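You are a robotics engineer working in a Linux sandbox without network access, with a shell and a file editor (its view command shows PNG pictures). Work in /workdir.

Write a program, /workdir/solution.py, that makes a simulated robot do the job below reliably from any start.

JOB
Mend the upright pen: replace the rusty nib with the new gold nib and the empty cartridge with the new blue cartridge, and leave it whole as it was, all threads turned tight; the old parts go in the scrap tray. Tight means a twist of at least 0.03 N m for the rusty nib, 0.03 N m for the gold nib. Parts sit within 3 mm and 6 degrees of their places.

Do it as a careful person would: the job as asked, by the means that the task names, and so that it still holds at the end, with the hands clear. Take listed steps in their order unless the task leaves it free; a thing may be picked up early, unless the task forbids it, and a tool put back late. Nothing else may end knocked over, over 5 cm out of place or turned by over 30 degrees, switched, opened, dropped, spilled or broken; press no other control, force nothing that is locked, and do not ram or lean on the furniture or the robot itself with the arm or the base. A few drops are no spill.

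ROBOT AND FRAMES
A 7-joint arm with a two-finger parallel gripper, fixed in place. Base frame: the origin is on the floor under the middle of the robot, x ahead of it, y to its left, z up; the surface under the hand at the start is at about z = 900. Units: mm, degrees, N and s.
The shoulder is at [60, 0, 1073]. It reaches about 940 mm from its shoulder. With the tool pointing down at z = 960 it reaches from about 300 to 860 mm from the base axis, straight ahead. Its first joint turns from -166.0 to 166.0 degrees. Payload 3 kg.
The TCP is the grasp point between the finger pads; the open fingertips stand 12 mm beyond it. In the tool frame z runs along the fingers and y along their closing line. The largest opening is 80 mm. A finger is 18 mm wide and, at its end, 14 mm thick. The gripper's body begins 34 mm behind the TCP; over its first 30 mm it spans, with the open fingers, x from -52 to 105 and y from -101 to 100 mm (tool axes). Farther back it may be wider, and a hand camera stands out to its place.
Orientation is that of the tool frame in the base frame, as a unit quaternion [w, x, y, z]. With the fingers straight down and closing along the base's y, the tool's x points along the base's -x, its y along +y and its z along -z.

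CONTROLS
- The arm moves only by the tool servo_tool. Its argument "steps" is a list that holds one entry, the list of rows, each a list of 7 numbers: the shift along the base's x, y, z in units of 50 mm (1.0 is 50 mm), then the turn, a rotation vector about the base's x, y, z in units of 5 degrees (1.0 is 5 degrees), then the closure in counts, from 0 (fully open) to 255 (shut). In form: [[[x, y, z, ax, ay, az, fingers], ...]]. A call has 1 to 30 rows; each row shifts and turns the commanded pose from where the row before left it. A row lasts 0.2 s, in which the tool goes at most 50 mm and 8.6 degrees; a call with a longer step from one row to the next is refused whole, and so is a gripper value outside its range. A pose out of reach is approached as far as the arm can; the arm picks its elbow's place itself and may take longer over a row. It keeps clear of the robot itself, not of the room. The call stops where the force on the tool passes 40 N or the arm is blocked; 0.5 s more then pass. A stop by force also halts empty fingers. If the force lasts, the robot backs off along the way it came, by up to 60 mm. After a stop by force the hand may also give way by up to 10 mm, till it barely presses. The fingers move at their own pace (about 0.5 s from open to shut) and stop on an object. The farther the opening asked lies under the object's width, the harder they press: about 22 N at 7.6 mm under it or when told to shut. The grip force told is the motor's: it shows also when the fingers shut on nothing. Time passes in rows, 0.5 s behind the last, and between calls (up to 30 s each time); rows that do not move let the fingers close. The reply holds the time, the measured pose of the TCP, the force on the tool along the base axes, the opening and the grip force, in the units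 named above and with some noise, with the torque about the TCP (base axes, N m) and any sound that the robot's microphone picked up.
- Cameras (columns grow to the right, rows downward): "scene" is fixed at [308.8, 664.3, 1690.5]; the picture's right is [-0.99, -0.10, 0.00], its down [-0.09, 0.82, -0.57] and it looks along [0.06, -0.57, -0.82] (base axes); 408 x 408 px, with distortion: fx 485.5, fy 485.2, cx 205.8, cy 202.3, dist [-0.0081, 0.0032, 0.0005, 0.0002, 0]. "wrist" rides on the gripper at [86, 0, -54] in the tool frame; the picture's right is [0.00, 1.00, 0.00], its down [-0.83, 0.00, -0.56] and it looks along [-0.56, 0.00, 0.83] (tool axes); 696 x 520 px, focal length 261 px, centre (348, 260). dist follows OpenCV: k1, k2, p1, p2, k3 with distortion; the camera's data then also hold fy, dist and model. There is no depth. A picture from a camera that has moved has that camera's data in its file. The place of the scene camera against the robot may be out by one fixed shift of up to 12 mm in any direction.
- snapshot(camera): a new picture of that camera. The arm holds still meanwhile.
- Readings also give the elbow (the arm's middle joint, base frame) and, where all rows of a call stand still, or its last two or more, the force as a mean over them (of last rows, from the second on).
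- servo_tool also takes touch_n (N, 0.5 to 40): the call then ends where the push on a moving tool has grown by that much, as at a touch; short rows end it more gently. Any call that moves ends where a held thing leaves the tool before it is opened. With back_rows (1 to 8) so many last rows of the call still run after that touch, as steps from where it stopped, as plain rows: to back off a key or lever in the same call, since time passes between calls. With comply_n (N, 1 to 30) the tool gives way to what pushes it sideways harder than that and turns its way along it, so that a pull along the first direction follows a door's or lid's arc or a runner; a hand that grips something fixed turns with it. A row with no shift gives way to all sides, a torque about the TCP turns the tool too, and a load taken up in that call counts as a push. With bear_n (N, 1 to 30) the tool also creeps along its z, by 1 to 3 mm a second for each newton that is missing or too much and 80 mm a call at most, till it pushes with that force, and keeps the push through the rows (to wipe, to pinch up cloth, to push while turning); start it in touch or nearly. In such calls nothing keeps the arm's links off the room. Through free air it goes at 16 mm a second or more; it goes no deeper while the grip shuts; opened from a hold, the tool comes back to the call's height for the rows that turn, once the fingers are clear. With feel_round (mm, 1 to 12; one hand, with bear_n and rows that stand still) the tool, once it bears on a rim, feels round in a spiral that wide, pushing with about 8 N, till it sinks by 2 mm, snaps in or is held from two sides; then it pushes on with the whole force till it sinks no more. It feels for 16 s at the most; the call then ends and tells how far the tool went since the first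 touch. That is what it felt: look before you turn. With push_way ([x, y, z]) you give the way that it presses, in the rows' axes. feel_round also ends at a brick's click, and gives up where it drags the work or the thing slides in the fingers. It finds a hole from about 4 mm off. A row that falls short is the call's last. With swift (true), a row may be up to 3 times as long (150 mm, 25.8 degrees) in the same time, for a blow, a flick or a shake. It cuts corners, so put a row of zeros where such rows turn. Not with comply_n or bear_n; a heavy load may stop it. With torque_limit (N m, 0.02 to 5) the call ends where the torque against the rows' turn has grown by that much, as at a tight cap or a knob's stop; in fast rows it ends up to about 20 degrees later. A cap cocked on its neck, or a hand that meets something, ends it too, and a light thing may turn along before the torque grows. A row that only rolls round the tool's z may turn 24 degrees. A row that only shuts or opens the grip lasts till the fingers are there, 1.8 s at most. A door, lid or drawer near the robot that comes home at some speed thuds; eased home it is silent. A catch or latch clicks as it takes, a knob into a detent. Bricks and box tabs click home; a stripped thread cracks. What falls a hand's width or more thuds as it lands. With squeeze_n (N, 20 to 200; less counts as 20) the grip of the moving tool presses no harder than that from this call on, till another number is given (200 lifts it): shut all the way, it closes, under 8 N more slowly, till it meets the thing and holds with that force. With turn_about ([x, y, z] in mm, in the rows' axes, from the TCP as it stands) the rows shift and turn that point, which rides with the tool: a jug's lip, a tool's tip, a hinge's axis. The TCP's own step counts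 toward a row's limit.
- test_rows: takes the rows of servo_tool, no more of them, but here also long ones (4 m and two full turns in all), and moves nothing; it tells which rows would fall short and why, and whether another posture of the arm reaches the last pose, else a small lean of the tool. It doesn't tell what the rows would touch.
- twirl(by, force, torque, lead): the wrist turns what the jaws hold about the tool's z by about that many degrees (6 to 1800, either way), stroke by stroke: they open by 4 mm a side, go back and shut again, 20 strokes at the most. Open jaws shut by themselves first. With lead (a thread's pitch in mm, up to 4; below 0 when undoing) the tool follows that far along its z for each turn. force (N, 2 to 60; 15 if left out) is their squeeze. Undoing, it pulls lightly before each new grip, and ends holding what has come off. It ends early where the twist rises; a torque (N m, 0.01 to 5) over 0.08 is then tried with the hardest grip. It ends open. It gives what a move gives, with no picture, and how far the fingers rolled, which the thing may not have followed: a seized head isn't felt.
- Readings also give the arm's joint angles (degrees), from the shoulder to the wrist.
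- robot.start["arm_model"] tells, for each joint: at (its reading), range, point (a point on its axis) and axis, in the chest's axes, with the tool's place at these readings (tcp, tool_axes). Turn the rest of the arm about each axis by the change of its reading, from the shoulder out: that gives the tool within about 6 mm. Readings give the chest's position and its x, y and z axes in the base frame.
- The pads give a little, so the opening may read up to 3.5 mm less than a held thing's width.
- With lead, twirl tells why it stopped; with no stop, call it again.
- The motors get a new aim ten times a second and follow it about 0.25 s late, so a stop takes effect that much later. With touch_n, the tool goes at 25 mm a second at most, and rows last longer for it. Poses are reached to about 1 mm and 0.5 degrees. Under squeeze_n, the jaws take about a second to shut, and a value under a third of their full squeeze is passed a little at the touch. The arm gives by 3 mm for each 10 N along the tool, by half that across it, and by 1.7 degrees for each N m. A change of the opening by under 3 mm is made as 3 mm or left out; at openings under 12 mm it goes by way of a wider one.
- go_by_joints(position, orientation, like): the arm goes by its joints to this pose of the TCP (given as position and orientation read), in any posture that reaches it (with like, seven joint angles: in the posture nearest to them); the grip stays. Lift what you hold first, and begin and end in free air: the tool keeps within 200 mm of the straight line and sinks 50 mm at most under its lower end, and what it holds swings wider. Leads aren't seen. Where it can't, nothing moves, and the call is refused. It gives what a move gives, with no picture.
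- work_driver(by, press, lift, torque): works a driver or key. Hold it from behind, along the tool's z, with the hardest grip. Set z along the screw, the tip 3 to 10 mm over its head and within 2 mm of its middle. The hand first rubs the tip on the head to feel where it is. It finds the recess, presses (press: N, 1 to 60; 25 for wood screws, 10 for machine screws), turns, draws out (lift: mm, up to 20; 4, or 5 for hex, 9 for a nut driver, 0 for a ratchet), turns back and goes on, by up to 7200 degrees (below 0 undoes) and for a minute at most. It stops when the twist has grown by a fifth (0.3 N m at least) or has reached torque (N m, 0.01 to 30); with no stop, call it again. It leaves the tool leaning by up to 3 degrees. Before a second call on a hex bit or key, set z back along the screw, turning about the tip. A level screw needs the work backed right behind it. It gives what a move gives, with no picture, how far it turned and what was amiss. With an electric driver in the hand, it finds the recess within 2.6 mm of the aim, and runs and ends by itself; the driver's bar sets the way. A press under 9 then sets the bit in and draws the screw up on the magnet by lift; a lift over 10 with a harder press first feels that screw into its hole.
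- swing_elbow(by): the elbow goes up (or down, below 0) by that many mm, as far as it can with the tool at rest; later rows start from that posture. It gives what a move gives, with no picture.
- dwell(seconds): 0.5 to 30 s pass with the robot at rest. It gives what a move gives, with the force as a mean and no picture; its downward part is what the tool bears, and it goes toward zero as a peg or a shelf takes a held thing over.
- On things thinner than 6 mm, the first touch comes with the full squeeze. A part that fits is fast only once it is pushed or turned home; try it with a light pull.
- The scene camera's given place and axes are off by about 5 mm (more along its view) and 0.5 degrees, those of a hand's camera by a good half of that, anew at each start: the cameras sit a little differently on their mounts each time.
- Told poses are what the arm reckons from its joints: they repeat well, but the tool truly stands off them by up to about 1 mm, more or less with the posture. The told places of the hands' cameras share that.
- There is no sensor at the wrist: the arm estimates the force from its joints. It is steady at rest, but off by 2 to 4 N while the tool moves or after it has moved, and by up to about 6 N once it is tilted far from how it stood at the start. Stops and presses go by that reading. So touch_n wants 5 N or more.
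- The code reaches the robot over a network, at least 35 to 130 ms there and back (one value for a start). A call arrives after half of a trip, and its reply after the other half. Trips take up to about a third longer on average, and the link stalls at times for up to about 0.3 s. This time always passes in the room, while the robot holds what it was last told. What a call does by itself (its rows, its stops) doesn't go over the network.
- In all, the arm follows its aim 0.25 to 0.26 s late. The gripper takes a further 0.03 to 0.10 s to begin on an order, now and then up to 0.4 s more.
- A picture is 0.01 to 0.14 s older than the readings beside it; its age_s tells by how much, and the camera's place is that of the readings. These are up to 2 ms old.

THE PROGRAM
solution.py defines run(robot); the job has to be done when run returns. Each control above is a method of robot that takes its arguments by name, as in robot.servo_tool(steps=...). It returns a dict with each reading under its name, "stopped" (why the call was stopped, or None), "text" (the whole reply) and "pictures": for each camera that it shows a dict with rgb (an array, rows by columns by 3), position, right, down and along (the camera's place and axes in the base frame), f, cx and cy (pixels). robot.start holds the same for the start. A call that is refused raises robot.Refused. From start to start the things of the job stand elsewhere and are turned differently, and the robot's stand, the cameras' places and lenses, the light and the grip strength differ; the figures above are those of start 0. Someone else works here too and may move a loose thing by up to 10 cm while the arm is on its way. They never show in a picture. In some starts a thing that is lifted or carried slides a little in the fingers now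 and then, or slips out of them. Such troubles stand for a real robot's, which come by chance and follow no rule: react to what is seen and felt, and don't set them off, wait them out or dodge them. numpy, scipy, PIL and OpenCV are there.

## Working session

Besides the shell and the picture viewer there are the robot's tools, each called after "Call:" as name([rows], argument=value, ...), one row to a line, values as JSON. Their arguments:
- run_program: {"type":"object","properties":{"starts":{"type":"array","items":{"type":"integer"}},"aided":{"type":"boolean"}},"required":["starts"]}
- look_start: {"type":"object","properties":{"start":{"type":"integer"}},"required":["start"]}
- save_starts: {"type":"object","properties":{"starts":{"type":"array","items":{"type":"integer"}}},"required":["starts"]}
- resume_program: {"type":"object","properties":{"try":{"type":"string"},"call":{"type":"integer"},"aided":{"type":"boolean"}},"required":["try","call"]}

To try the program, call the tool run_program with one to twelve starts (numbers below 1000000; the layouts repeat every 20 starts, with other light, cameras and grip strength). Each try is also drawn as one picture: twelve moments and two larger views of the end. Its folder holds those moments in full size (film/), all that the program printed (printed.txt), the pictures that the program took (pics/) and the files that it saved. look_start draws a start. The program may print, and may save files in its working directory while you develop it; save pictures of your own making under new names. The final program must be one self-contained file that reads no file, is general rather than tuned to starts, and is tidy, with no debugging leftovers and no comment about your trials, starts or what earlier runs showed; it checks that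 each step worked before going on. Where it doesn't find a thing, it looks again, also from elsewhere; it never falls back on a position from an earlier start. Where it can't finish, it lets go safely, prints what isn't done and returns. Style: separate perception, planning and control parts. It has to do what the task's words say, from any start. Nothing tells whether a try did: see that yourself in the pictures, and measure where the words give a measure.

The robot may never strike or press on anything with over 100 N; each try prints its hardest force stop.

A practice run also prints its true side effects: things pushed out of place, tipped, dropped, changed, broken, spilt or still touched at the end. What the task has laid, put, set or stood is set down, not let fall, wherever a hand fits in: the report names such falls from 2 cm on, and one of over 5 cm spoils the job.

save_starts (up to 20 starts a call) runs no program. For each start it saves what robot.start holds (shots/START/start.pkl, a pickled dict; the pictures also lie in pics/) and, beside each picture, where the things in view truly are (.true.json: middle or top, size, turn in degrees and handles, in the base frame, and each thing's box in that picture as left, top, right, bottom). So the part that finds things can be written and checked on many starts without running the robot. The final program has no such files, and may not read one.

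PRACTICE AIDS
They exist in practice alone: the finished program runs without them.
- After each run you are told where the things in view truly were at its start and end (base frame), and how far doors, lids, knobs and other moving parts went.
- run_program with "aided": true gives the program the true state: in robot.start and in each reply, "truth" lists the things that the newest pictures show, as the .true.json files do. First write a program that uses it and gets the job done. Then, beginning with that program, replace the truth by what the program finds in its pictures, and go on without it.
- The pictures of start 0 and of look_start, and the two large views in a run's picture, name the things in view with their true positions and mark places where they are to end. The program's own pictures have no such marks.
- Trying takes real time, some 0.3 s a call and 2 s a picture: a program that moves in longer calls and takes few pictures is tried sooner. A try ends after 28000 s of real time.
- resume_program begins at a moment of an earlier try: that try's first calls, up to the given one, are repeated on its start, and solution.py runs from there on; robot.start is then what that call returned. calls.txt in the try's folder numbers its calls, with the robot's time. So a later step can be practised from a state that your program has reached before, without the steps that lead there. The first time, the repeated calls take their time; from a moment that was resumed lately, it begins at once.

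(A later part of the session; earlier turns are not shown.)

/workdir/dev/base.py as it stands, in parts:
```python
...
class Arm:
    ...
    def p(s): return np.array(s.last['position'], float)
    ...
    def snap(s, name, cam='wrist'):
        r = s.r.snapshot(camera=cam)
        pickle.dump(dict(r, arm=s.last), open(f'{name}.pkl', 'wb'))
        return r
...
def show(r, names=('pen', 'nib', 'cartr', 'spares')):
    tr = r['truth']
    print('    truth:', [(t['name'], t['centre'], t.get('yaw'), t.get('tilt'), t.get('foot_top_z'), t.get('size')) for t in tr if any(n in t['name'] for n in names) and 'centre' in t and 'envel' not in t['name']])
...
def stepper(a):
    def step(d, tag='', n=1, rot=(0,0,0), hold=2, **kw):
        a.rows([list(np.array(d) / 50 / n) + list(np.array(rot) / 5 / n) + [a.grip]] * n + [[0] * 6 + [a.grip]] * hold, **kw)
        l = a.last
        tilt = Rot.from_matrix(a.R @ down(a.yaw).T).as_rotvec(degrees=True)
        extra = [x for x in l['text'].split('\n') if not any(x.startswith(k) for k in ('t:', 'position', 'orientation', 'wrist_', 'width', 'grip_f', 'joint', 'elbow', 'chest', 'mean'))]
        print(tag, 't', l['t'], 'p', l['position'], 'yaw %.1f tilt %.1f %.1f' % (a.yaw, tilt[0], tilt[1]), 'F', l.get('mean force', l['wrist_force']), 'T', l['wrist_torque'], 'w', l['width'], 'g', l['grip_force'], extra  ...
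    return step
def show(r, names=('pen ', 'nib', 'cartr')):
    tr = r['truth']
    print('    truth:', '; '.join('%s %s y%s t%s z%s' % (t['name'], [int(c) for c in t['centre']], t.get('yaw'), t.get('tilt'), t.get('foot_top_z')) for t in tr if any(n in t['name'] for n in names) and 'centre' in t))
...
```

View /tmp/a.png

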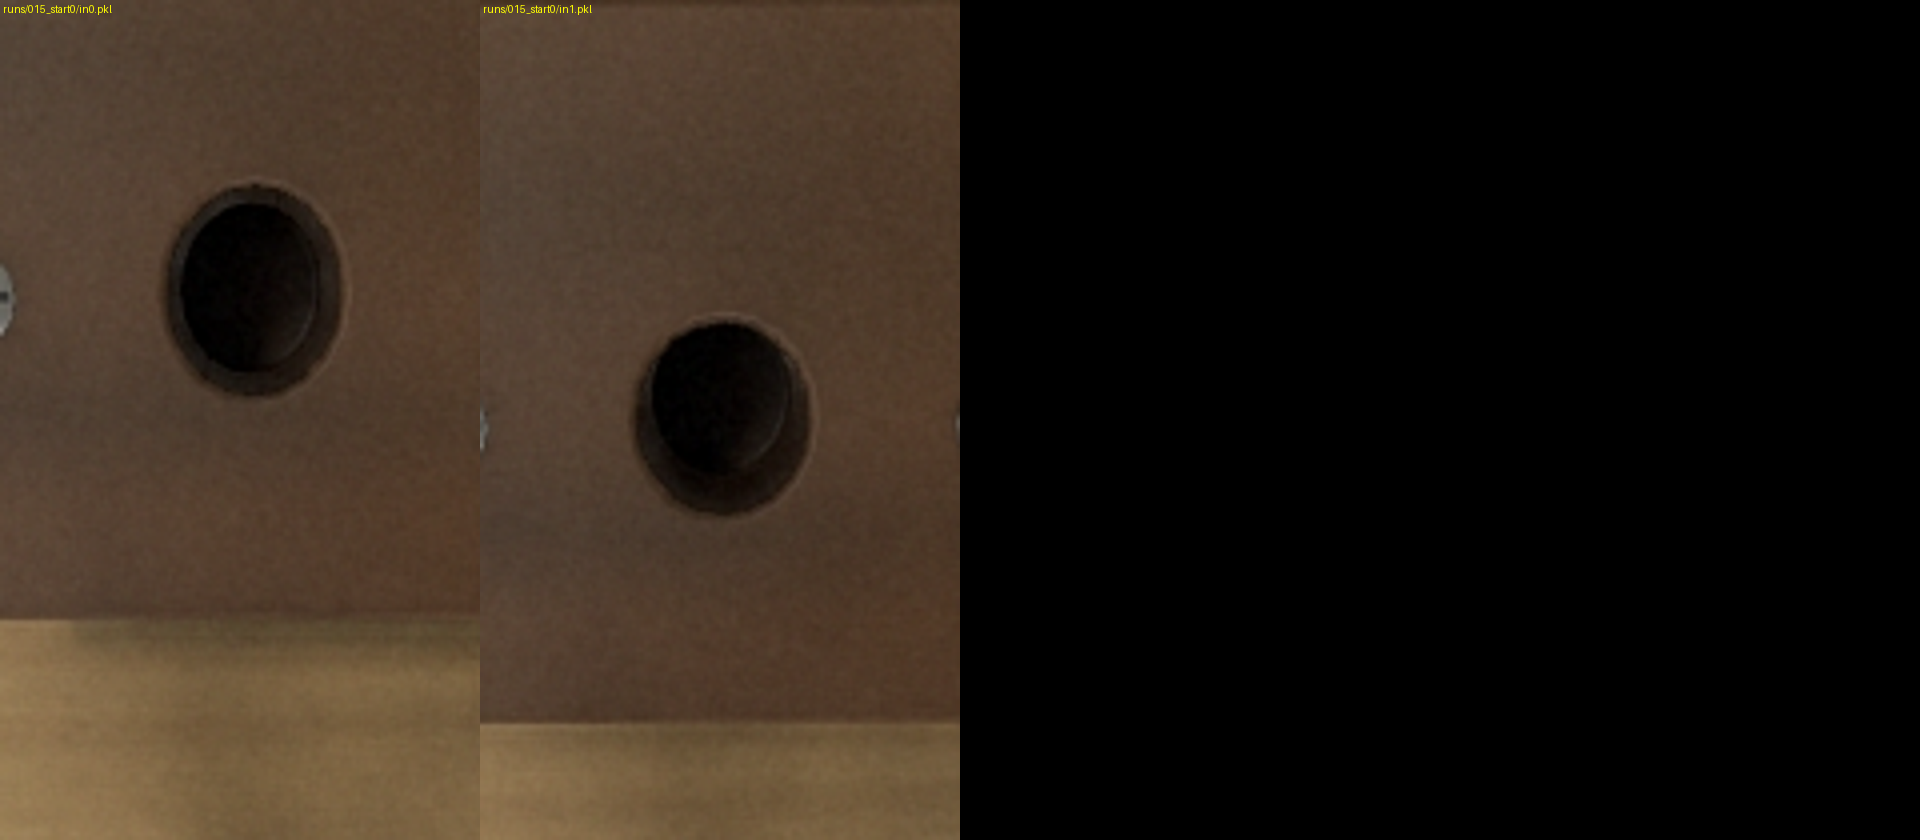

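View /tmp/b.png

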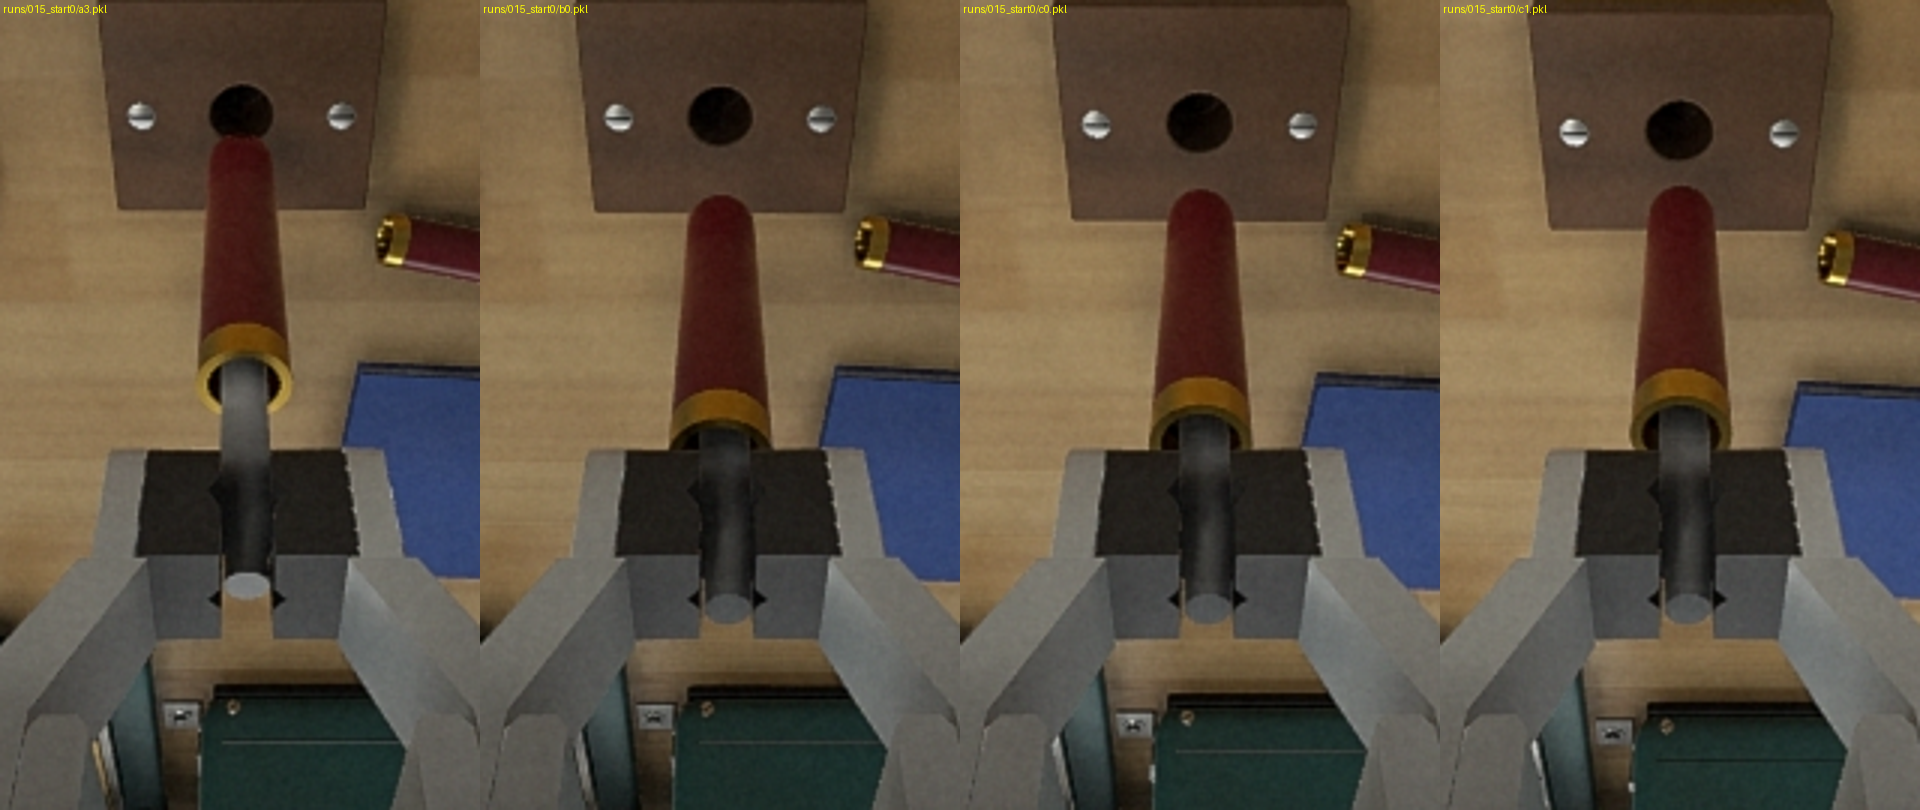

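```bash
cd /workdir; ls; ls runs; cat dev/base.py; echo ------; cat solution.py | tail -n 60; cat dev/mont.py
```

```text
dev
pics
runs
shots
solution.py
start0
002_start0
003_start0
004_start0
005_start0
006_start0
007_start0
008_start0
009_start0
010_start0
011_start0
012_start0
013_start0
014_start0
015_start0
import numpy as np, pickle, time
from scipy.spatial.transform import Rotation as Rot

def quat_to_R(q):
    return Rot.from_quat([q[1], q[2], q[3], q[0]]).as_matrix()
def down(yaw):
    return Rot.from_euler('z', yaw, degrees=True).as_matrix() @ np.diag([-1., 1., -1.])
class Arm:
    def __init__(s, robot):
        s.r = robot; s.last = robot.start; s.grip = 0; s.n = 0
    @property
    def p(s): return np.array(s.last['position'], float)
    @property
    def R(s): return quat_to_R(s.last['orientation'])
    @property
    def yaw(s):
        R = s.R; return np.degrees(np.arctan2(-R[0,1], R[1,1]))
    def log(s, tag):
        l = s.last
        print(tag, 't', l['t'], 'p', l['position'], 'yaw %.1f' % s.yaw, 'q', l['orientation'], 'F', l['wrist_force'], 'T', l['wrist_torque'], 'w', l['width'], 'g', l['grip_force'], 'stop', l['stopped'])
    def rows(s, rows, **kw):
        s.last = s.r.servo_tool(steps=[[list(map(float, r)) for r in rows]], **kw); return s.last
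    def move(s, p=None, yaw=None, grip=None, step=40., tag='move', hold=0, R=None, **kw):
        if grip is not None: s.grip = grip
        d = np.zeros(3) if p is None else np.array(p, float) - s.p
        if R is not None:
            rv = Rot.from_matrix(R @ s.R.T).as_rotvec(degrees=True)
        elif yaw is None: rv = np.zeros(3)
        else:
            rv = Rot.from_matrix(down(yaw) @ s.R.T).as_rotvec(degrees=True)
        n = int(max(1, np.ceil(np.linalg.norm(d) / step), np.ceil(np.linalg.norm(rv) / 8.)))
        rows = [list(d / n / 50) + list(rv / n / 5) + [s.grip]] * n + [[0] * 6 + [s.grip]] * hold
        for i in range(0, len(rows), 30):
            s.rows(rows[i:i + 30], **kw)
            if s.last['stopped']: break
        s.log(tag); return s.last
    def snap(s, name, cam='wrist'):
        r = s.r.snapshot(camera=cam)
        pickle.dump(dict(r, arm=s.last), open(f'{name}.pkl', 'wb'))
        return r
def thing(truth, name):
    for t in truth:
        if t['name'] == name and 'centre' in t: return t
def show(r, names=('pen', 'nib', 'cartr', 'spares')):
    tr = r['truth']
    print('    truth:', [(t['name'], t['centre'], t.get('yaw'), t.get('tilt'), t.get('foot_top_z'), t.get('size')) for t in tr if any(n in t['name'] for n in names) and 'centre' in t and 'envel' not in t['name']])
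def brief(r):
    print('    |', ' / '.join(l for l in r['text'].split('\n') if not any(l.startswith(k) for k in ('t:', 'position', 'orientation', 'wrist_', 'width', 'grip_f', 'joint a', 'elbow', 'chest'))), {k: v for k, v in r.items() if k not in ('stopped', 'text', 't', 'position', 'orientation', 'wrist_force', 'wrist_torque', 'width', 'grip_force', 'joint angles', 'elbow', "joints allow a turn about the tool's z of", 'chest position', 'chest axes', 'truth', 'pictures')})
def stepper(a):
    def step(d, tag='', n=1, rot=(0,0,0), hold=2, **kw):
        a.rows([list(np.array(d) / 50 / n) + list(np.array(rot) / 5 / n) + [a.grip]] * n + [[0] * 6 + [a.grip]] * hold, **kw)
        l = a.last
        tilt = Rot.from_matrix(a.R @ down(a.yaw).T).as_rotvec(degrees=True)
        extra = [x for x in l['text'].split('\n') if not any(x.startswith(k) for k in ('t:', 'position', 'orientation', 'wrist_', 'width', 'grip_f', 'joint', 'elbow', 'chest', 'mean'))]
        print(tag, 't', l['t'], 'p', l['position'], 'yaw %.1f tilt %.1f %.1f' % (a.yaw, tilt[0], tilt[1]), 'F', l.get('mean force', l['wrist_force']), 'T', l['wrist_torque'], 'w', l['width'], 'g', l['grip_force'], extra or '')
    return step
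def show(r, names=('pen ', 'nib', 'cartr')):
    tr = r['truth']
    print('    truth:', '; '.join('%s %s y%s t%s z%s' % (t['name'], [int(c) for c in t['centre']], t.get('yaw'), t.get('tilt'), t.get('foot_top_z')) for t in tr if any(n in t['name'] for n in names) and 'centre' in t))
def show(r, names=('barrel', 'rusty', 'empty')):
    tr = r['truth']
    print('    truth:', '; '.join('%s %s y%s t%s z%s' % (t['name'], [int(c) for c in t['centre']], t.get('yaw'), t.get('tilt'), t.get('foot_top_z')) for t in tr if any(n in t['name'] for n in names) and 'centre' in t))
------
    @property
    def yaw(s):
        R = s.R; return np.degrees(np.arctan2(-R[0,1], R[1,1]))
    def log(s, tag):
        l = s.last
        print(tag, 't', l['t'], 'p', l['position'], 'yaw %.1f' % s.yaw, 'q', l['orientation'], 'F', l['wrist_force'], 'T', l['wrist_torque'], 'w', l['width'], 'g', l['grip_force'], 'stop', l['stopped'])
    def rows(s, rows, **kw):
        s.last = s.r.servo_tool(steps=[[list(map(float, r)) for r in rows]], **kw); return s.last
    def move(s, p=None, yaw=None, grip=None, step=40., tag='move', hold=0, R=None, **kw):
        if grip is not None: s.grip = grip
        d = np.zeros(3) if p is None else np.array(p, float) - s.p
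        if R is not None:
            rv = Rot.from_matrix(R @ s.R.T).as_rotvec(degrees=True)
        elif yaw is None: rv = np.zeros(3)
        else:
            rv = Rot.from_matrix(down(yaw) @ s.R.T).as_rotvec(degrees=True)
        n = int(max(1, np.ceil(np.linalg.norm(d) / step), np.ceil(np.linalg.norm(rv) / 8.)))
        rows = [list(d / n / 50) + list(rv / n / 5) + [s.grip]] * n + [[0] * 6 + [s.grip]] * hold
        for i in range(0, len(rows), 30):
            s.rows(rows[i:i + 30], **kw)
            if s.last['stopped']: break
        s.log(tag); return s.last
    def snap(s, name, cam='wrist'):
        r = s.r.snapshot(camera=cam)
        pickle.dump(dict(r, arm=s.last), open(f'{name}.pkl', 'wb'))
        return r
def thing(truth, name):
    for t in truth:
        if t['name'] == name and 'centre' in t: return t
def show(r, names=('pen', 'nib', 'cartr', 'spares')):
    tr = r['truth']
    print('    truth:', [(t['name'], t['centre'], t.get('yaw'), t.get('tilt'), t.get('foot_top_z'), t.get('size')) for t in tr if any(n in t['name'] for n in names) and 'centre' in t and 'envel' not in t['name']])
def brief(r):
    print('    |', ' / '.join(l for l in r['text'].split('\n') if not any(l.startswith(k) for k in ('t:', 'position', 'orientation', 'wrist_', 'width', 'grip_f', 'joint a', 'elbow', 'chest'))), {k: v for k, v in r.items() if k not in ('stopped', 'text', 't', 'position', 'orientation', 'wrist_force', 'wrist_torque', 'width', 'grip_force', 'joint angles', 'elbow', "joints allow a turn about the tool's z of", 'chest position', 'chest axes', 'truth', 'pictures')})
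def stepper(a):
    def step(d, tag='', n=1, rot=(0,0,0), hold=2, **kw):
        a.rows([list(np.array(d) / 50 / n) + list(np.array(rot) / 5 / n) + [a.grip]] * n + [[0] * 6 + [a.grip]] * hold, **kw)
        l = a.last
        tilt = Rot.from_matrix(a.R @ down(a.yaw).T).as_rotvec(degrees=True)
        extra = [x for x in l['text'].split('\n') if not any(x.startswith(k) for k in ('t:', 'position', 'orientation', 'wrist_', 'width', 'grip_f', 'joint', 'elbow', 'chest', 'mean'))]
        print(tag, 't', l['t'], 'p', l['position'], 'yaw %.1f tilt %.1f %.1f' % (a.yaw, tilt[0], tilt[1]), 'F', l.get('mean force', l['wrist_force']), 'T', l['wrist_torque'], 'w', l['width'], 'g', l['grip_force'], extra or '')
    return step
def show(r, names=('pen ', 'nib', 'cartr')):
    tr = r['truth']
    print('    truth:', '; '.join('%s %s y%s t%s z%s' % (t['name'], [int(c) for c in t['centre']], t.get('yaw'), t.get('tilt'), t.get('foot_top_z')) for t in tr if any(n in t['name'] for n in names) and 'centre' in t))
def show(r, names=('barrel', 'rusty', 'empty')):
    tr = r['truth']
    print('    truth:', '; '.join('%s %s y%s t%s z%s' % (t['name'], [int(c) for c in t['centre']], t.get('yaw'), t.get('tilt'), t.get('foot_top_z')) for t in tr if any(n in t['name'] for n in names) and 'centre' in t))

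def run(robot):
    a = Arm(robot); a.grip = 255; step = stepper(a)
    for i in range(4):
        step([0, 0, 16], 'lift', n=4, hold=6); show(a.snap('a%d' % i))
    p = a.p
    a.move([420 + 86, 260, 1060], 0); a.move([420 + 86, 260, 985], 0, hold=2); show(a.snap('in0'))
    a.move([420 + 76, 260, 985], 0, hold=2); show(a.snap('in1'))
    a.move([420 + 86, 260, 1060], 0); a.move([420.3, 260, 1055], 0, hold=2); show(a.snap('b0'))
    for i in range(16):
        step([0, 0, -4], 'down', n=2); show(a.snap('c%d' % i))
        if a.last['wrist_force'][2] > 20: break
import sys, pickle, numpy as np
from PIL import Image, ImageDraw
def load(f):
    if f.endswith('.pkl'):
        d=pickle.load(open(f,'rb')); p=d['pictures'] if 'pictures' in d else {'w':d}
        return Image.fromarray(list(p.values())[0]['rgb'])
    return Image.open(f).convert('RGB')
# mont.py out cols scale crop|- files...
out, cols, sc, crop = sys.argv[1], int(sys.argv[2]), float(sys.argv[3]), sys.argv[4]
ims=[]
for f in sys.argv[5:]:
    im=load(f)
    if crop!='-': im=im.crop(tuple(map(int,crop.split(','))))
    im=im.resize((int(im.width*sc),int(im.height*sc)),Image.BICUBIC)
    ImageDraw.Draw(im).text((3,3),'/'.join(f.split('/')[-3:]),fill=(255,255,0))
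    ims.append(im)
w=max(i.width for i in ims);h=max(i.height for i in ims)
W=Image.new('RGB',(w*cols,h*((len(ims)+cols-1)//cols)))
for i,im in enumerate(ims): W.paste(im,(i%cols*w,i//cols*h))
W.save(out)
```

```bash
cd /workdir; cat runs/015_start0/printed.txt | head -80; cat runs/014_start0/printed.txt | head -80
```

```text
lift t 193.7 p [420.2, 259.7, 1010.0] yaw -0.0 tilt 0.1 0.3 F [0.18, 0.06, 0.21] T [-0.09, -0.04, -0.08] w 6.3 g 22.3 
    truth: rusty nib [433, 81, 910] y63.0 t90 z[901.0, 919.0]; empty cartridge [419, 260, 978] y-103.0 t0 z[942.0, 1014.0]; pen barrel [420, 260, 955] y-102.0 t0 z[918.0, 992.0]
lift t 196.4 p [420.1, 259.8, 1026.5] yaw -0.0 tilt 0.1 0.3 F [-0.89, -0.79, -0.43] T [0.12, -0.14, -0.12] w 6.3 g 22.4 
    truth: rusty nib [433, 81, 910] y63.0 t90 z[901.0, 919.0]; empty cartridge [419, 260, 995] y-103.0 t0 z[959.0, 1031.0]; pen barrel [419, 260, 968] y-102.0 t0 z[931.0, 1005.0]
lift t 199.1 p [420.4, 259.8, 1041.6] yaw -0.0 tilt 0.1 0.3 F [0.14, -0.38, -0.17] T [0.07, -0.04, -0.08] w 6.3 g 22.1 
    truth: rusty nib [433, 81, 910] y63.0 t90 z[901.0, 919.0]; empty cartridge [419, 260, 1010] y-103.0 t0 z[974.0, 1046.0]; pen barrel [420, 260, 979] y-102.0 t0 z[942.0, 1016.0]
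lift t 201.8 p [420.2, 259.7, 1058.2] yaw -0.0 tilt 0.1 0.3 F [-0.18, 1.04, 0.33] T [-0.15, -0.03, -0.08] w 6.3 g 22.1 
    truth: rusty nib [433, 81, 910] y63.0 t90 z[901.0, 919.0]; empty cartridge [419, 260, 1026] y-103.0 t0 z[990.0, 1062.0]; pen barrel [419, 260, 991] y-102.0 t0 z[954.0, 1028.0]
move t 203.1 p [506.8, 260.7, 1060.2] yaw -0.0 q [0.001, 0.0, 1.0, 0.0] F [-0.1, -0.4, 0.0] T [-0.08, -0.1, 0.06] w 6.3 g 21.8 stop None
move t 204.5 p [506.6, 259.3, 991.3] yaw -0.0 q [0.004, 0.0, 1.0, 0.0] F [0.5, 0.3, 17.8] T [-0.06, -0.15, 0.23] w 6.6 g 21.9 stop None
    truth: empty cartridge [506, 259, 961] y-102.0 t0 z[925.0, 997.0]; pen barrel [505, 259, 937] y-102.0 t1 z[899.0, 974.0]
move t 205.8 p [496.5, 260.1, 986.0] yaw -0.1 q [0.004, 0.001, 1.0, 0.001] F [1.4, 0.2, 20.0] T [0.1, -0.15, 0.17] w 6.6 g 21.5 stop None
    truth: empty cartridge [498, 260, 958] y-101.0 t7 z[922.0, 994.0]; pen barrel [501, 260, 937] y-102.0 t6 z[899.0, 975.0]
move t 206.9 p [504.0, 260.2, 1052.3] yaw 0.0 q [-0.008, 0.0, 1.0, -0.001] F [0.1, -0.5, -0.7] T [0.04, -0.1, -0.08] w 6.6 g 22.2 stop None
move t 208.5 p [420.6, 259.7, 1055.5] yaw 0.3 q [-0.001, -0.003, 1.0, 0.002] F [0.7, -0.1, -0.2] T [0.12, -0.01, 0.01] w 6.6 g 21.5 stop None
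    truth: rusty nib [433, 81, 910] y63.0 t90 z[901.0, 919.0]; empty cartridge [422, 260, 1028] y-100.0 t6 z[991.0, 1064.0]; pen barrel [424, 259, 1003] y-102.0 t6 z[965.0, 1040.0]
down t 210.1 p [420.5, 259.9, 1051.3] yaw 0.3 tilt 0.2 0.1 F [0.68, -0.66, -0.12] T [0.03, 0.03, 0.17] w 6.6 g 22.1 
    truth: rusty nib [433, 81, 910] y63.0 t90 z[901.0, 919.0]; empty cartridge [422, 260, 1023] y-100.0 t6 z[987.0, 1060.0]; pen barrel [424, 260, 996] y-102.0 t6 z[958.0, 1034.0]
down t 211.6 p [420.2, 259.9, 1047.2] yaw 0.3 tilt 0.2 0.1 F [0.59, -0.6, 0.09] T [0.08, -0.08, 0.19] w 6.6 g 22.5 
    truth: rusty nib [433, 81, 910] y63.0 t90 z[901.0, 919.0]; empty cartridge [422, 260, 1019] y-100.0 t6 z[983.0, 1055.0]; pen barrel [424, 260, 990] y-103.0 t6 z[952.0, 1028.0]
down t 213.1 p [420.5, 259.9, 1043.5] yaw 0.3 tilt 0.2 0.1 F [0.52, -0.06, 0.52] T [0.02, -0.03, 0.22] w 6.6 g 21.8 
    truth: rusty nib [433, 81, 910] y63.0 t90 z[901.0, 919.0]; empty cartridge [422, 260, 1015] y-100.0 t6 z[979.0, 1052.0]; pen barrel [425, 260, 985] y-103.0 t6 z[947.0, 1023.0]
down t 214.6 p [420.7, 259.9, 1039.0] yaw 0.3 tilt 0.2 0.1 F [-0.15, 0.06, 0.92] T [-0.03, -0.06, 0.19] w 6.6 g 21.7 
    truth: rusty nib [433, 81, 910] y63.0 t90 z[901.0, 919.0]; empty cartridge [422, 260, 1011] y-100.0 t6 z[975.0, 1047.0]; pen barrel [425, 260, 978] y-102.0 t6 z[941.0, 1016.0]
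down t 216.1 p [420.5, 259.8, 1035.1] yaw 0.3 tilt 0.2 0.1 F [0.16, -0.73, 1.12] T [0.11, -0.14, 0.13] w 6.6 g 21.6 
    truth: rusty nib [433, 81, 910] y63.0 t90 z[901.0, 919.0]; empty cartridge [422, 260, 1007] y-100.0 t6 z[971.0, 1043.0]; pen barrel [425, 260, 973] y-102.0 t6 z[935.0, 1011.0]
down t 217.6 p [420.2, 260.0, 1030.8] yaw 0.3 tilt 0.2 0.1 F [-0.09, -0.81, 1.3] T [0.09, -0.14, 0.07] w 6.6 g 21.8 
    truth: rusty nib [433, 81, 910] y63.0 t90 z[901.0, 919.0]; empty cartridge [422, 260, 1003] y-100.0 t6 z[967.0, 1039.0]; pen barrel [425, 260, 967] y-102.0 t6 z[929.0, 1005.0]
down t 219.2 p [420.3, 260.4, 1030.8] yaw 0.3 tilt 0.3 0.1 F [-1.31, -0.98, 10.85] T [0.01, -0.07, -0.02] w 6.6 g 22.4 
    truth: rusty nib [433, 81, 910] y63.0 t90 z[901.0, 919.0]; empty cartridge [422, 260, 1003] y-100.0 t6 z[967.0, 1039.0]; pen barrel [425, 260, 967] y-102.0 t6 z[929.0, 1005.0]
down t 220.7 p [420.9, 260.3, 1029.8] yaw 0.3 tilt 0.3 -0.2 F [-0.92, -0.95, 17.96] T [-0.05, -0.1, 0.03] w 6.6 g 22.0 
    truth: rusty nib [433, 81, 910] y63.0 t90 z[901.0, 919.0]; empty cartridge [423, 260, 1002] y-100.0 t6 z[966.0, 1038.0]; pen barrel [426, 260, 967] y-102.0 t5 z[929.0, 1005.0]
down t 222.2 p [421.2, 260.4, 1026.6] yaw 0.5 tilt 0.3 -0.3 F [-0.59, -1.23, 18.19] T [-0.02, 0.04, 0.09] w 6.6 g 21.5 
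    truth: rusty nib [433, 81, 910] y63.0 t90 z[901.0, 919.0]; empty cartridge [423, 260, 999] y-100.0 t7 z[963.0, 1035.0]; pen barrel [426, 260, 967] y-102.0 t4 z[930.0, 1005.0]
down t 223.7 p [421.1, 260.6, 1022.9] yaw 0.5 tilt 0.3 -0.2 F [-0.6, -1.88, 18.87] T [0.07, 0.06, 0.09] w 6.6 g 21.5 
    truth: rusty nib [433, 81, 910] y63.0 t90 z[901.0, 919.0]; empty cartridge [423, 261, 996] y-100.0 t7 z[960.0, 1032.0]; pen barrel [426, 260, 967] y-102.0 t4 z[929.0, 1005.0]
down t 225.2 p [421.5, 260.3, 1018.2] yaw 0.5 tilt 0.3 -0.3 F [-0.78, -0.85, 18.3] T [-0.02, 0.12, 0.11] w 6.6 g 22.3 
    truth: rusty nib [433, 81, 910] y63.0 t90 z[901.0, 919.0]; empty cartridge [423, 260, 991] y-100.0 t7 z[955.0, 1028.0]; pen barrel [426, 260, 967] y-102.0 t5 z[929.0, 1005.0]
down t 226.7 p [421.7, 260.3, 1016.1] yaw 0.5 tilt 0.3 -0.3 F [-1.0, -0.09, 21.35] T [-0.07, 0.03, 0.16] w 6.6 g 22.0 
    truth: rusty nib [433, 81, 910] y63.0 t90 z[901.0, 919.0]; empty cartridge [424, 260, 990] y-100.0 t6 z[953.0, 1026.0]; pen barrel [426, 260, 967] y-102.0 t5 z[929.0, 1005.0]
lift t 192.4 p [420.3, 259.4, 997.3] yaw -0.0 tilt 0.1 0.3 F [-0.8, 0.81, 0.24] T [-0.09, -0.15, -0.06] w 6.3 g 22.3 
    truth: rusty nib [433, 81, 910] y63.0 t90 z[901.0, 919.0]; empty cartridge [419, 260, 965] y-103.0 t0 z[929.0, 1002.0]; pen barrel [420, 260, 945] y-103.0 t0 z[908.0, 982.0]
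lift t 194.0 p [420.3, 259.5, 999.8] yaw -0.0 tilt 0.1 0.3 F [-0.34, 0.68, 0.28] T [-0.09, -0.09, -0.07] w 6.3 g 22.4 
    truth: rusty nib [433, 81, 910] y63.0 t90 z[901.0, 919.0]; empty cartridge [419, 260, 968] y-103.0 t0 z[932.0, 1004.0]; pen barrel [420, 260, 945] y-103.0 t0 z[908.0, 982.0]
lift t 195.5 p [420.3, 260.3, 1002.6] yaw -0.0 tilt 0.1 0.3 F [-0.84, 0.12, 0.05] T [0.02, -0.13, -0.08] w 6.3 g 22.1 
    truth: rusty nib [433, 81, 910] y63.0 t90 z[901.0, 919.0]; empty cartridge [419, 260, 971] y-103.0 t0 z[935.0, 1007.0]; pen barrel [420, 260, 946] y-103.0 t0 z[908.0, 983.0]
lift t 197.0 p [420.1, 259.8, 1006.2] yaw -0.0 tilt 0.1 0.3 F [-0.6, 0.29, 0.13] T [-0.07, -0.06, -0.05] w 6.3 g 22.1 
    truth: rusty nib [433, 81, 910] y63.0 t90 z[901.0, 919.0]; empty cartridge [419, 260, 974] y-103.0 t0 z[938.0, 1010.0]; pen barrel [420, 260, 947] y-102.0 t1 z[909.0, 984.0]
lift t 198.5 p [420.2, 259.9, 1009.3] yaw -0.0 tilt 0.1 0.3 F [-0.22, 0.81, 0.08] T [-0.16, -0.1, -0.05] w 6.3 g 21.8 
    truth: rusty nib [433, 81, 910] y63.0 t90 z[901.0, 919.0]; empty cartridge [419, 260, 977] y-103.0 t0 z[941.0, 1013.0]; pen barrel [420, 260, 947] y-102.0 t0 z[910.0, 985.0]
    truth: rusty nib [433, 81, 910] y63.0 t90 z[901.0, 919.0]; empty cartridge [419, 260, 977] y-103.0 t0 z[941.0, 1013.0]; pen barrel [420, 260, 943] y-102.0 t0 z[906.0, 980.0]
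down t 203.5 p [420.7, 260.0, 1009.4] yaw -0.0 tilt 0.1 0.3 F [-0.4, 0.7, 3.0] T [-0.05, -0.14, -0.04] w 6.3 g 22.0 ["stopped in row 3: the force on the tool changed by as much as was asked; the commanded pose now lies on the row's line, as far along as the tool got"]
    truth: rusty nib [433, 81, 910] y63.0 t90 z[901.0, 919.0]; empty cartridge [420, 260, 978] y-103.0 t0 z[942.0, 1014.0]; pen barrel [420, 260, 943] y-102.0 t0 z[906.0, 980.0]
lean t 205.2 p [420.3, 266.4, 1009.2] yaw -0.1 tilt -5.4 0.3 F [0.71, 0.14, 3.3] T [0.08, -0.04, -0.01] w 6.3 g 22.0 
    truth: rusty nib [433, 81, 910] y63.0 t90 z[901.0, 919.0]; empty cartridge [419, 264, 978] y-103.0 t5 z[942.0, 1014.0]; pen barrel [420, 261, 943] y-102.0 t4 z[906.0, 981.0]
pull t 206.8 p [420.2, 267.3, 1012.8] yaw 0.0 tilt -5.4 0.2 F [0.87, -0.36, 0.8] T [0.06, -0.14, -0.13] w 6.3 g 22.2 
    truth: rusty nib [433, 81, 910] y63.0 t90 z[901.0, 919.0]; empty cartridge [419, 265, 981] y-103.0 t5 z[945.0, 1017.0]; pen barrel [420, 262, 945] y-102.0 t4 z[907.0, 983.0]
pull t 208.3 p [420.1, 267.3, 1016.6] yaw 0.0 tilt -5.4 0.2 F [0.23, 0.04, 0.49] T [0.13, -0.2, -0.14] w 6.3 g 22.0 
    truth: rusty nib [433, 81, 910] y63.0 t90 z[901.0, 919.0]; empty cartridge [419, 264, 985] y-103.0 t5 z[949.0, 1021.0]; pen barrel [420, 262, 947] y-102.0 t4 z[909.0, 985.0]
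pull t 209.9 p [420.3, 267.3, 1021.4] yaw 0.0 tilt -5.4 0.2 F [0.49, -0.01, -0.64] T [-0.03, -0.06, -0.08] w 6.3 g 22.1 
    truth: rusty nib [433, 81, 910] y63.0 t90 z[901.0, 919.0]; empty cartridge [419, 264, 990] y-103.0 t5 z[953.0, 1026.0]; pen barrel [420, 262, 950] y-102.0 t4 z[912.0, 987.0]
pull t 211.4 p [420.1, 267.2, 1024.7] yaw 0.0 tilt -5.4 0.2 F [0.29, 0.07, -0.17] T [0.06, -0.08, -0.03] w 6.3 g 21.8 
    truth: rusty nib [433, 81, 910] y63.0 t90 z[901.0, 919.0]; empty cartridge [419, 264, 993] y-103.0 t5 z[957.0, 1029.0]; pen barrel [420, 262, 952] y-102.0 t4 z[914.0, 989.0]
pull t 212.9 p [420.1, 268.0, 1029.0] yaw 0.0 tilt -5.4 0.2 F [0.35, 0.5, -0.3] T [-0.01, 0.0, -0.05] w 6.3 g 22.1 
    truth: rusty nib [433, 81, 910] y63.0 t90 z[901.0, 919.0]; empty cartridge [419, 265, 997] y-103.0 t5 z[961.0, 1033.0]; pen barrel [419, 262, 953] y-102.0 t5 z[916.0, 991.0]
pull t 214.6 p [420.1, 267.7, 1032.9] yaw 0.0 tilt -5.4 0.2 F [-0.27, 0.53, 0.09] T [-0.06, -0.08, -0.06] w 6.3 g 21.5 
    truth: rusty nib [433, 81, 910] y63.0 t90 z[901.0, 919.0]; empty cartridge [419, 265, 1001] y-103.0 t5 z[965.0, 1038.0]; pen barrel [419, 262, 956] y-102.0 t4 z[918.0, 993.0]
```

```bash
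cd /workdir; cat dev/base.py > solution.py; cat >> solution.py <<'EOF'

def run(robot):
    a = Arm(robot); a.grip = 255; step = stepper(a)
    L = a.p[2] - 921
    for i in range(4):
        step([0, L*np.radians(2), 0], 'lean', n=2, rot=(-2,0,0)); show(a.snap('l%d' % i), ('barrel','empty'))
    ax = np.array([0, np.sin(np.radians(8)), np.cos(np.radians(8))])
    for i in range(8):
        step(ax*7, 'pull', n=3, hold=0); show(a.snap('a%d' % i), ('barrel','empty'))
EOF
```

```text
(no output)
```

Call:
resume_program(try="013_start0", call=138, aided=true)

```text
start 0: the program ran to its end; ended at 208 s after 24 calls; force stops 0; side effects: pen ink old is still touched; picture: runs/016_start0/film.png
truly, at the start (base frame, mm): blue cartridge middle [434.0, 422.0, 941.0], turned -104.0 degrees; gold nib middle [445.0, 466.0, 957.0], turned -104.0 degrees; pen cap middle [419.0, 260.0, 1017.0], turned -90.0 degrees; scrap tray top [420.0, 110.0, 904.0], turned -90.0 degrees; hot foil press lever middle [793.0, 23.0, 1222.0], turned to -0.0 degrees (shut 0.0, open 65.0); blank jotter middle [600.0, -35.0, 903.0], turned -91.0 degrees; hot foil press ram middle [805.0, 130.0, 1086.0], slid to -0.0 (shut 0.0, open 36.0); scrap tray middle [420.0, 110.0, 909.0], turned -90.0 degrees; hot foil press die middle [805.0, 130.0, 969.0], slid to -0.0 (shut 0.0, open 18.0); padded envelope middle [575.0, -195.0, 903.0], turned -88.0 degrees; padded envelope middle [675.0, -195.0, 903.0], turned -87.0 degrees; hot foil press table middle [798.0, 130.0, 921.0], slid to 0.0 (shut 0.0, open 130.0); pen barrel middle [420.0, 260.0, 943.0], turned -90.0 degrees; wax melter power switch middle [833.0, -197.0, 976.0], turned to -45.0 degrees (shut -45.0,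 open 45.0); blank jotter middle [600.0, 345.0, 903.0], turned -94.0 degrees; hot foil press power switch middle [820.0, 320.0, 986.0], turned to -45.0 degrees (shut -45.0, open 45.0)
truly, at the end (base frame, mm): blue cartridge middle [434.0, 422.0, 941.0], turned -104.0 degrees; gold nib middle [445.0, 466.0, 957.0], turned -104.0 degrees; pen cap middle [482.0, 342.0, 908.0], turned 167.0 degrees; rusty nib middle [433.0, 81.0, 910.0], turned 63.0 degrees; empty cartridge middle [419.0, 272.0, 1018.0], turned -103.0 degrees; scrap tray top [420.0, 110.0, 904.0], turned -90.0 degrees; pen barrel middle [420.0, 260.0, 943.0], turned -105.0 degrees; spares block middle [434.0, 422.0, 915.0], turned -104.0 degrees; scrap tray middle [420.0, 110.0, 909.0], turned -90.0 degrees; blank jotter middle [600.0, 345.0, 903.0], turned -94.0 degrees; blank jotter middle [600.0, 450.0, 903.0], turned -87.0 degrees; maker bench drawer one middle [447.0, 235.0, 750.0], slid to 0.0 (shut 0.0, open 331.0); blank jotter middle [600.0, -35.0, 903.0], turned -91.0 degrees; hot foil press die middle [805.0, 130.0, 969.0], slid to -0.0 (shut 0.0, open 18.0); hot foil press table middle [798.0, 130.0, 921.0], slid to 0.0 (shut 0.0, open 130.0); maker bench drawer two middle [447.0, 235.0, 604.0], slid to 0.0 (shut 0.0, open 331.0)
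truly, parts that move: hot foil press lever turns from 0 (shut) to 65 (open) degrees: -0 at the start, -0 to -0 on the way, -0 at the end; hot foil press ram slides from 0 (shut) to 36 (open) mm: -0 at the start, -0 to -0 on the way, -0 at the end; hot foil press die slides from 0 (shut) to 18 (open) mm: -0 at the start, -0 to -0 on the way, -0 at the end; hot foil press table slides from 0 (shut) to 130 (open) mm: 0 at the start, 0 to 0 on the way, 0 at the end; wax melter power switch turns from -45 (shut) to 45 (open) degrees: -45 at the start, -45 to -45 on the way, -45 at the end; hot foil press power switch turns from -45 (shut) to 45 (open) degrees: -45 at the start, -45 to -45 on the way, -45 at the end; maker bench drawer one slides from 0 (shut) to 331 (open) mm: 0 at the start, 0 to 0 on the way, 0 at the end; maker bench drawer two slides from 0 (shut) to 331 (open) mm: 0 at the start, 0 to 0 on the way, 0 at the end
26.0, 999.0]; pen barrel [420, 261, 943] y-103.0 t3 z[906.0, 981.0]
lean t 195.5 p [420.0, 267.2, 993.8] yaw -0.1 tilt -5.8 0.3 F [-0.32, -2.31, 1.03] T [0.04, -0.2, 0.0] w 6.3 g 22.1 
    truth: empty cartridge [419, 264, 962] y-103.0 t6 z[926.0, 999.0]; pen barrel [420, 262, 943] y-104.0 t5 z[906.0, 981.0]
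lean t 197.0 p [420.0, 267.6, 993.7] yaw 0.1 tilt -7.8 0.1 F [-0.21, -6.17, 1.02] T [0.15, -0.08, 0.07] w 6.3 g 22.1 
    truth: empty cartridge [419, 264, 963] y-103.0 t7 z[926.0, 999.0]; pen barrel [420, 262, 943] y-104.0 t5 z[906.0, 981.0]
pull t 198.3 p [420.0, 268.5, 999.3] yaw 0.1 tilt -8.0 0.2 F [-1.8, -6.7, -3.2] T [-0.05, -0.1, -0.01] w 6.3 g 22.2 
    truth: empty cartridge [419, 264, 968] y-103.0 t7 z[932.0, 1004.0]; pen barrel [420, 262, 943] y-104.0 t5 z[906.0, 981.0]
pull t 199.6 p [419.9, 269.6, 1006.5] yaw 0.1 tilt -8.0 0.1 F [-0.2, -6.6, -3.4] T [-0.07, -0.13, -0.06] w 6.3 g 21.2 
    truth: empty cartridge [419, 265, 975] y-103.0 t7 z[939.0, 1011.0]; pen barrel [420, 262, 943] y-104.0 t5 z[906.0, 981.0]
pull t 200.9 p [419.7, 270.6, 1012.4] yaw 0.1 tilt -8.0 0.1 F [0.2, -5.2, -3.8] T [-0.19, -0.02, -0.15] w 6.3 g 22.5 
    truth: empty cartridge [419, 266, 981] y-103.0 t8 z[945.0, 1017.0]; pen barrel [420, 262, 943] y-104.0 t5 z[906.0, 981.0]
pull t 202.3 p [420.1, 272.8, 1020.6] yaw 0.2 tilt -8.1 0.2 F [-1.2, -2.2, 0.5] T [-0.2, -0.21, -0.12] w 6.3 g 21.8 
    truth: empty cartridge [419, 268, 989] y-103.0 t9 z[953.0, 1026.0]; pen barrel [420, 262, 943] y-104.0 t5 z[906.0, 981.0]
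pull t 203.6 p [420.3, 274.1, 1028.9] yaw 0.4 tilt -8.0 0.1 F [0.3, -1.9, 1.5] T [-0.1, -0.22, -0.13] w 6.3 g 22.0 
    truth: empty cartridge [419, 269, 997] y-103.0 t9 z[961.0, 1034.0]; pen barrel [420, 262, 943] y-105.0 t5 z[906.0, 981.0]
pull t 204.9 p [419.9, 275.5, 1036.1] yaw 0.4 tilt -7.8 0.1 F [0.3, -0.7, 2.0] T [0.02, -0.11, -0.08] w 6.3 g 21.8 
    truth: empty cartridge [419, 270, 1005] y-103.0 t9 z[968.0, 1041.0]; pen barrel [420, 262, 943] y-105.0 t5 z[906.0, 981.0]
pull t 206.2 p [419.7, 276.2, 1042.3] yaw 0.4 tilt -7.8 0.1 F [-0.4, 0.3, 0.5] T [-0.02, -0.12, -0.09] w 6.3 g 21.8 
    truth: empty cartridge [419, 271, 1011] y-103.0 t9 z[975.0, 1047.0]; pen barrel [420, 261, 943] y-105.0 t4 z[906.0, 981.0]
pull t 207.5 p [420.2, 277.1, 1049.0] yaw 0.4 tilt -7.8 0.1 F [-0.3, 0.1, 0.4] T [0.06, -0.14, -0.04] w 6.3 g 21.4 
    truth: empty cartridge [419, 272, 1018] y-103.0 t9 z[982.0, 1054.0]; pen barrel [420, 260, 943] y-105.0 t0 z[906.0, 980.0]
```

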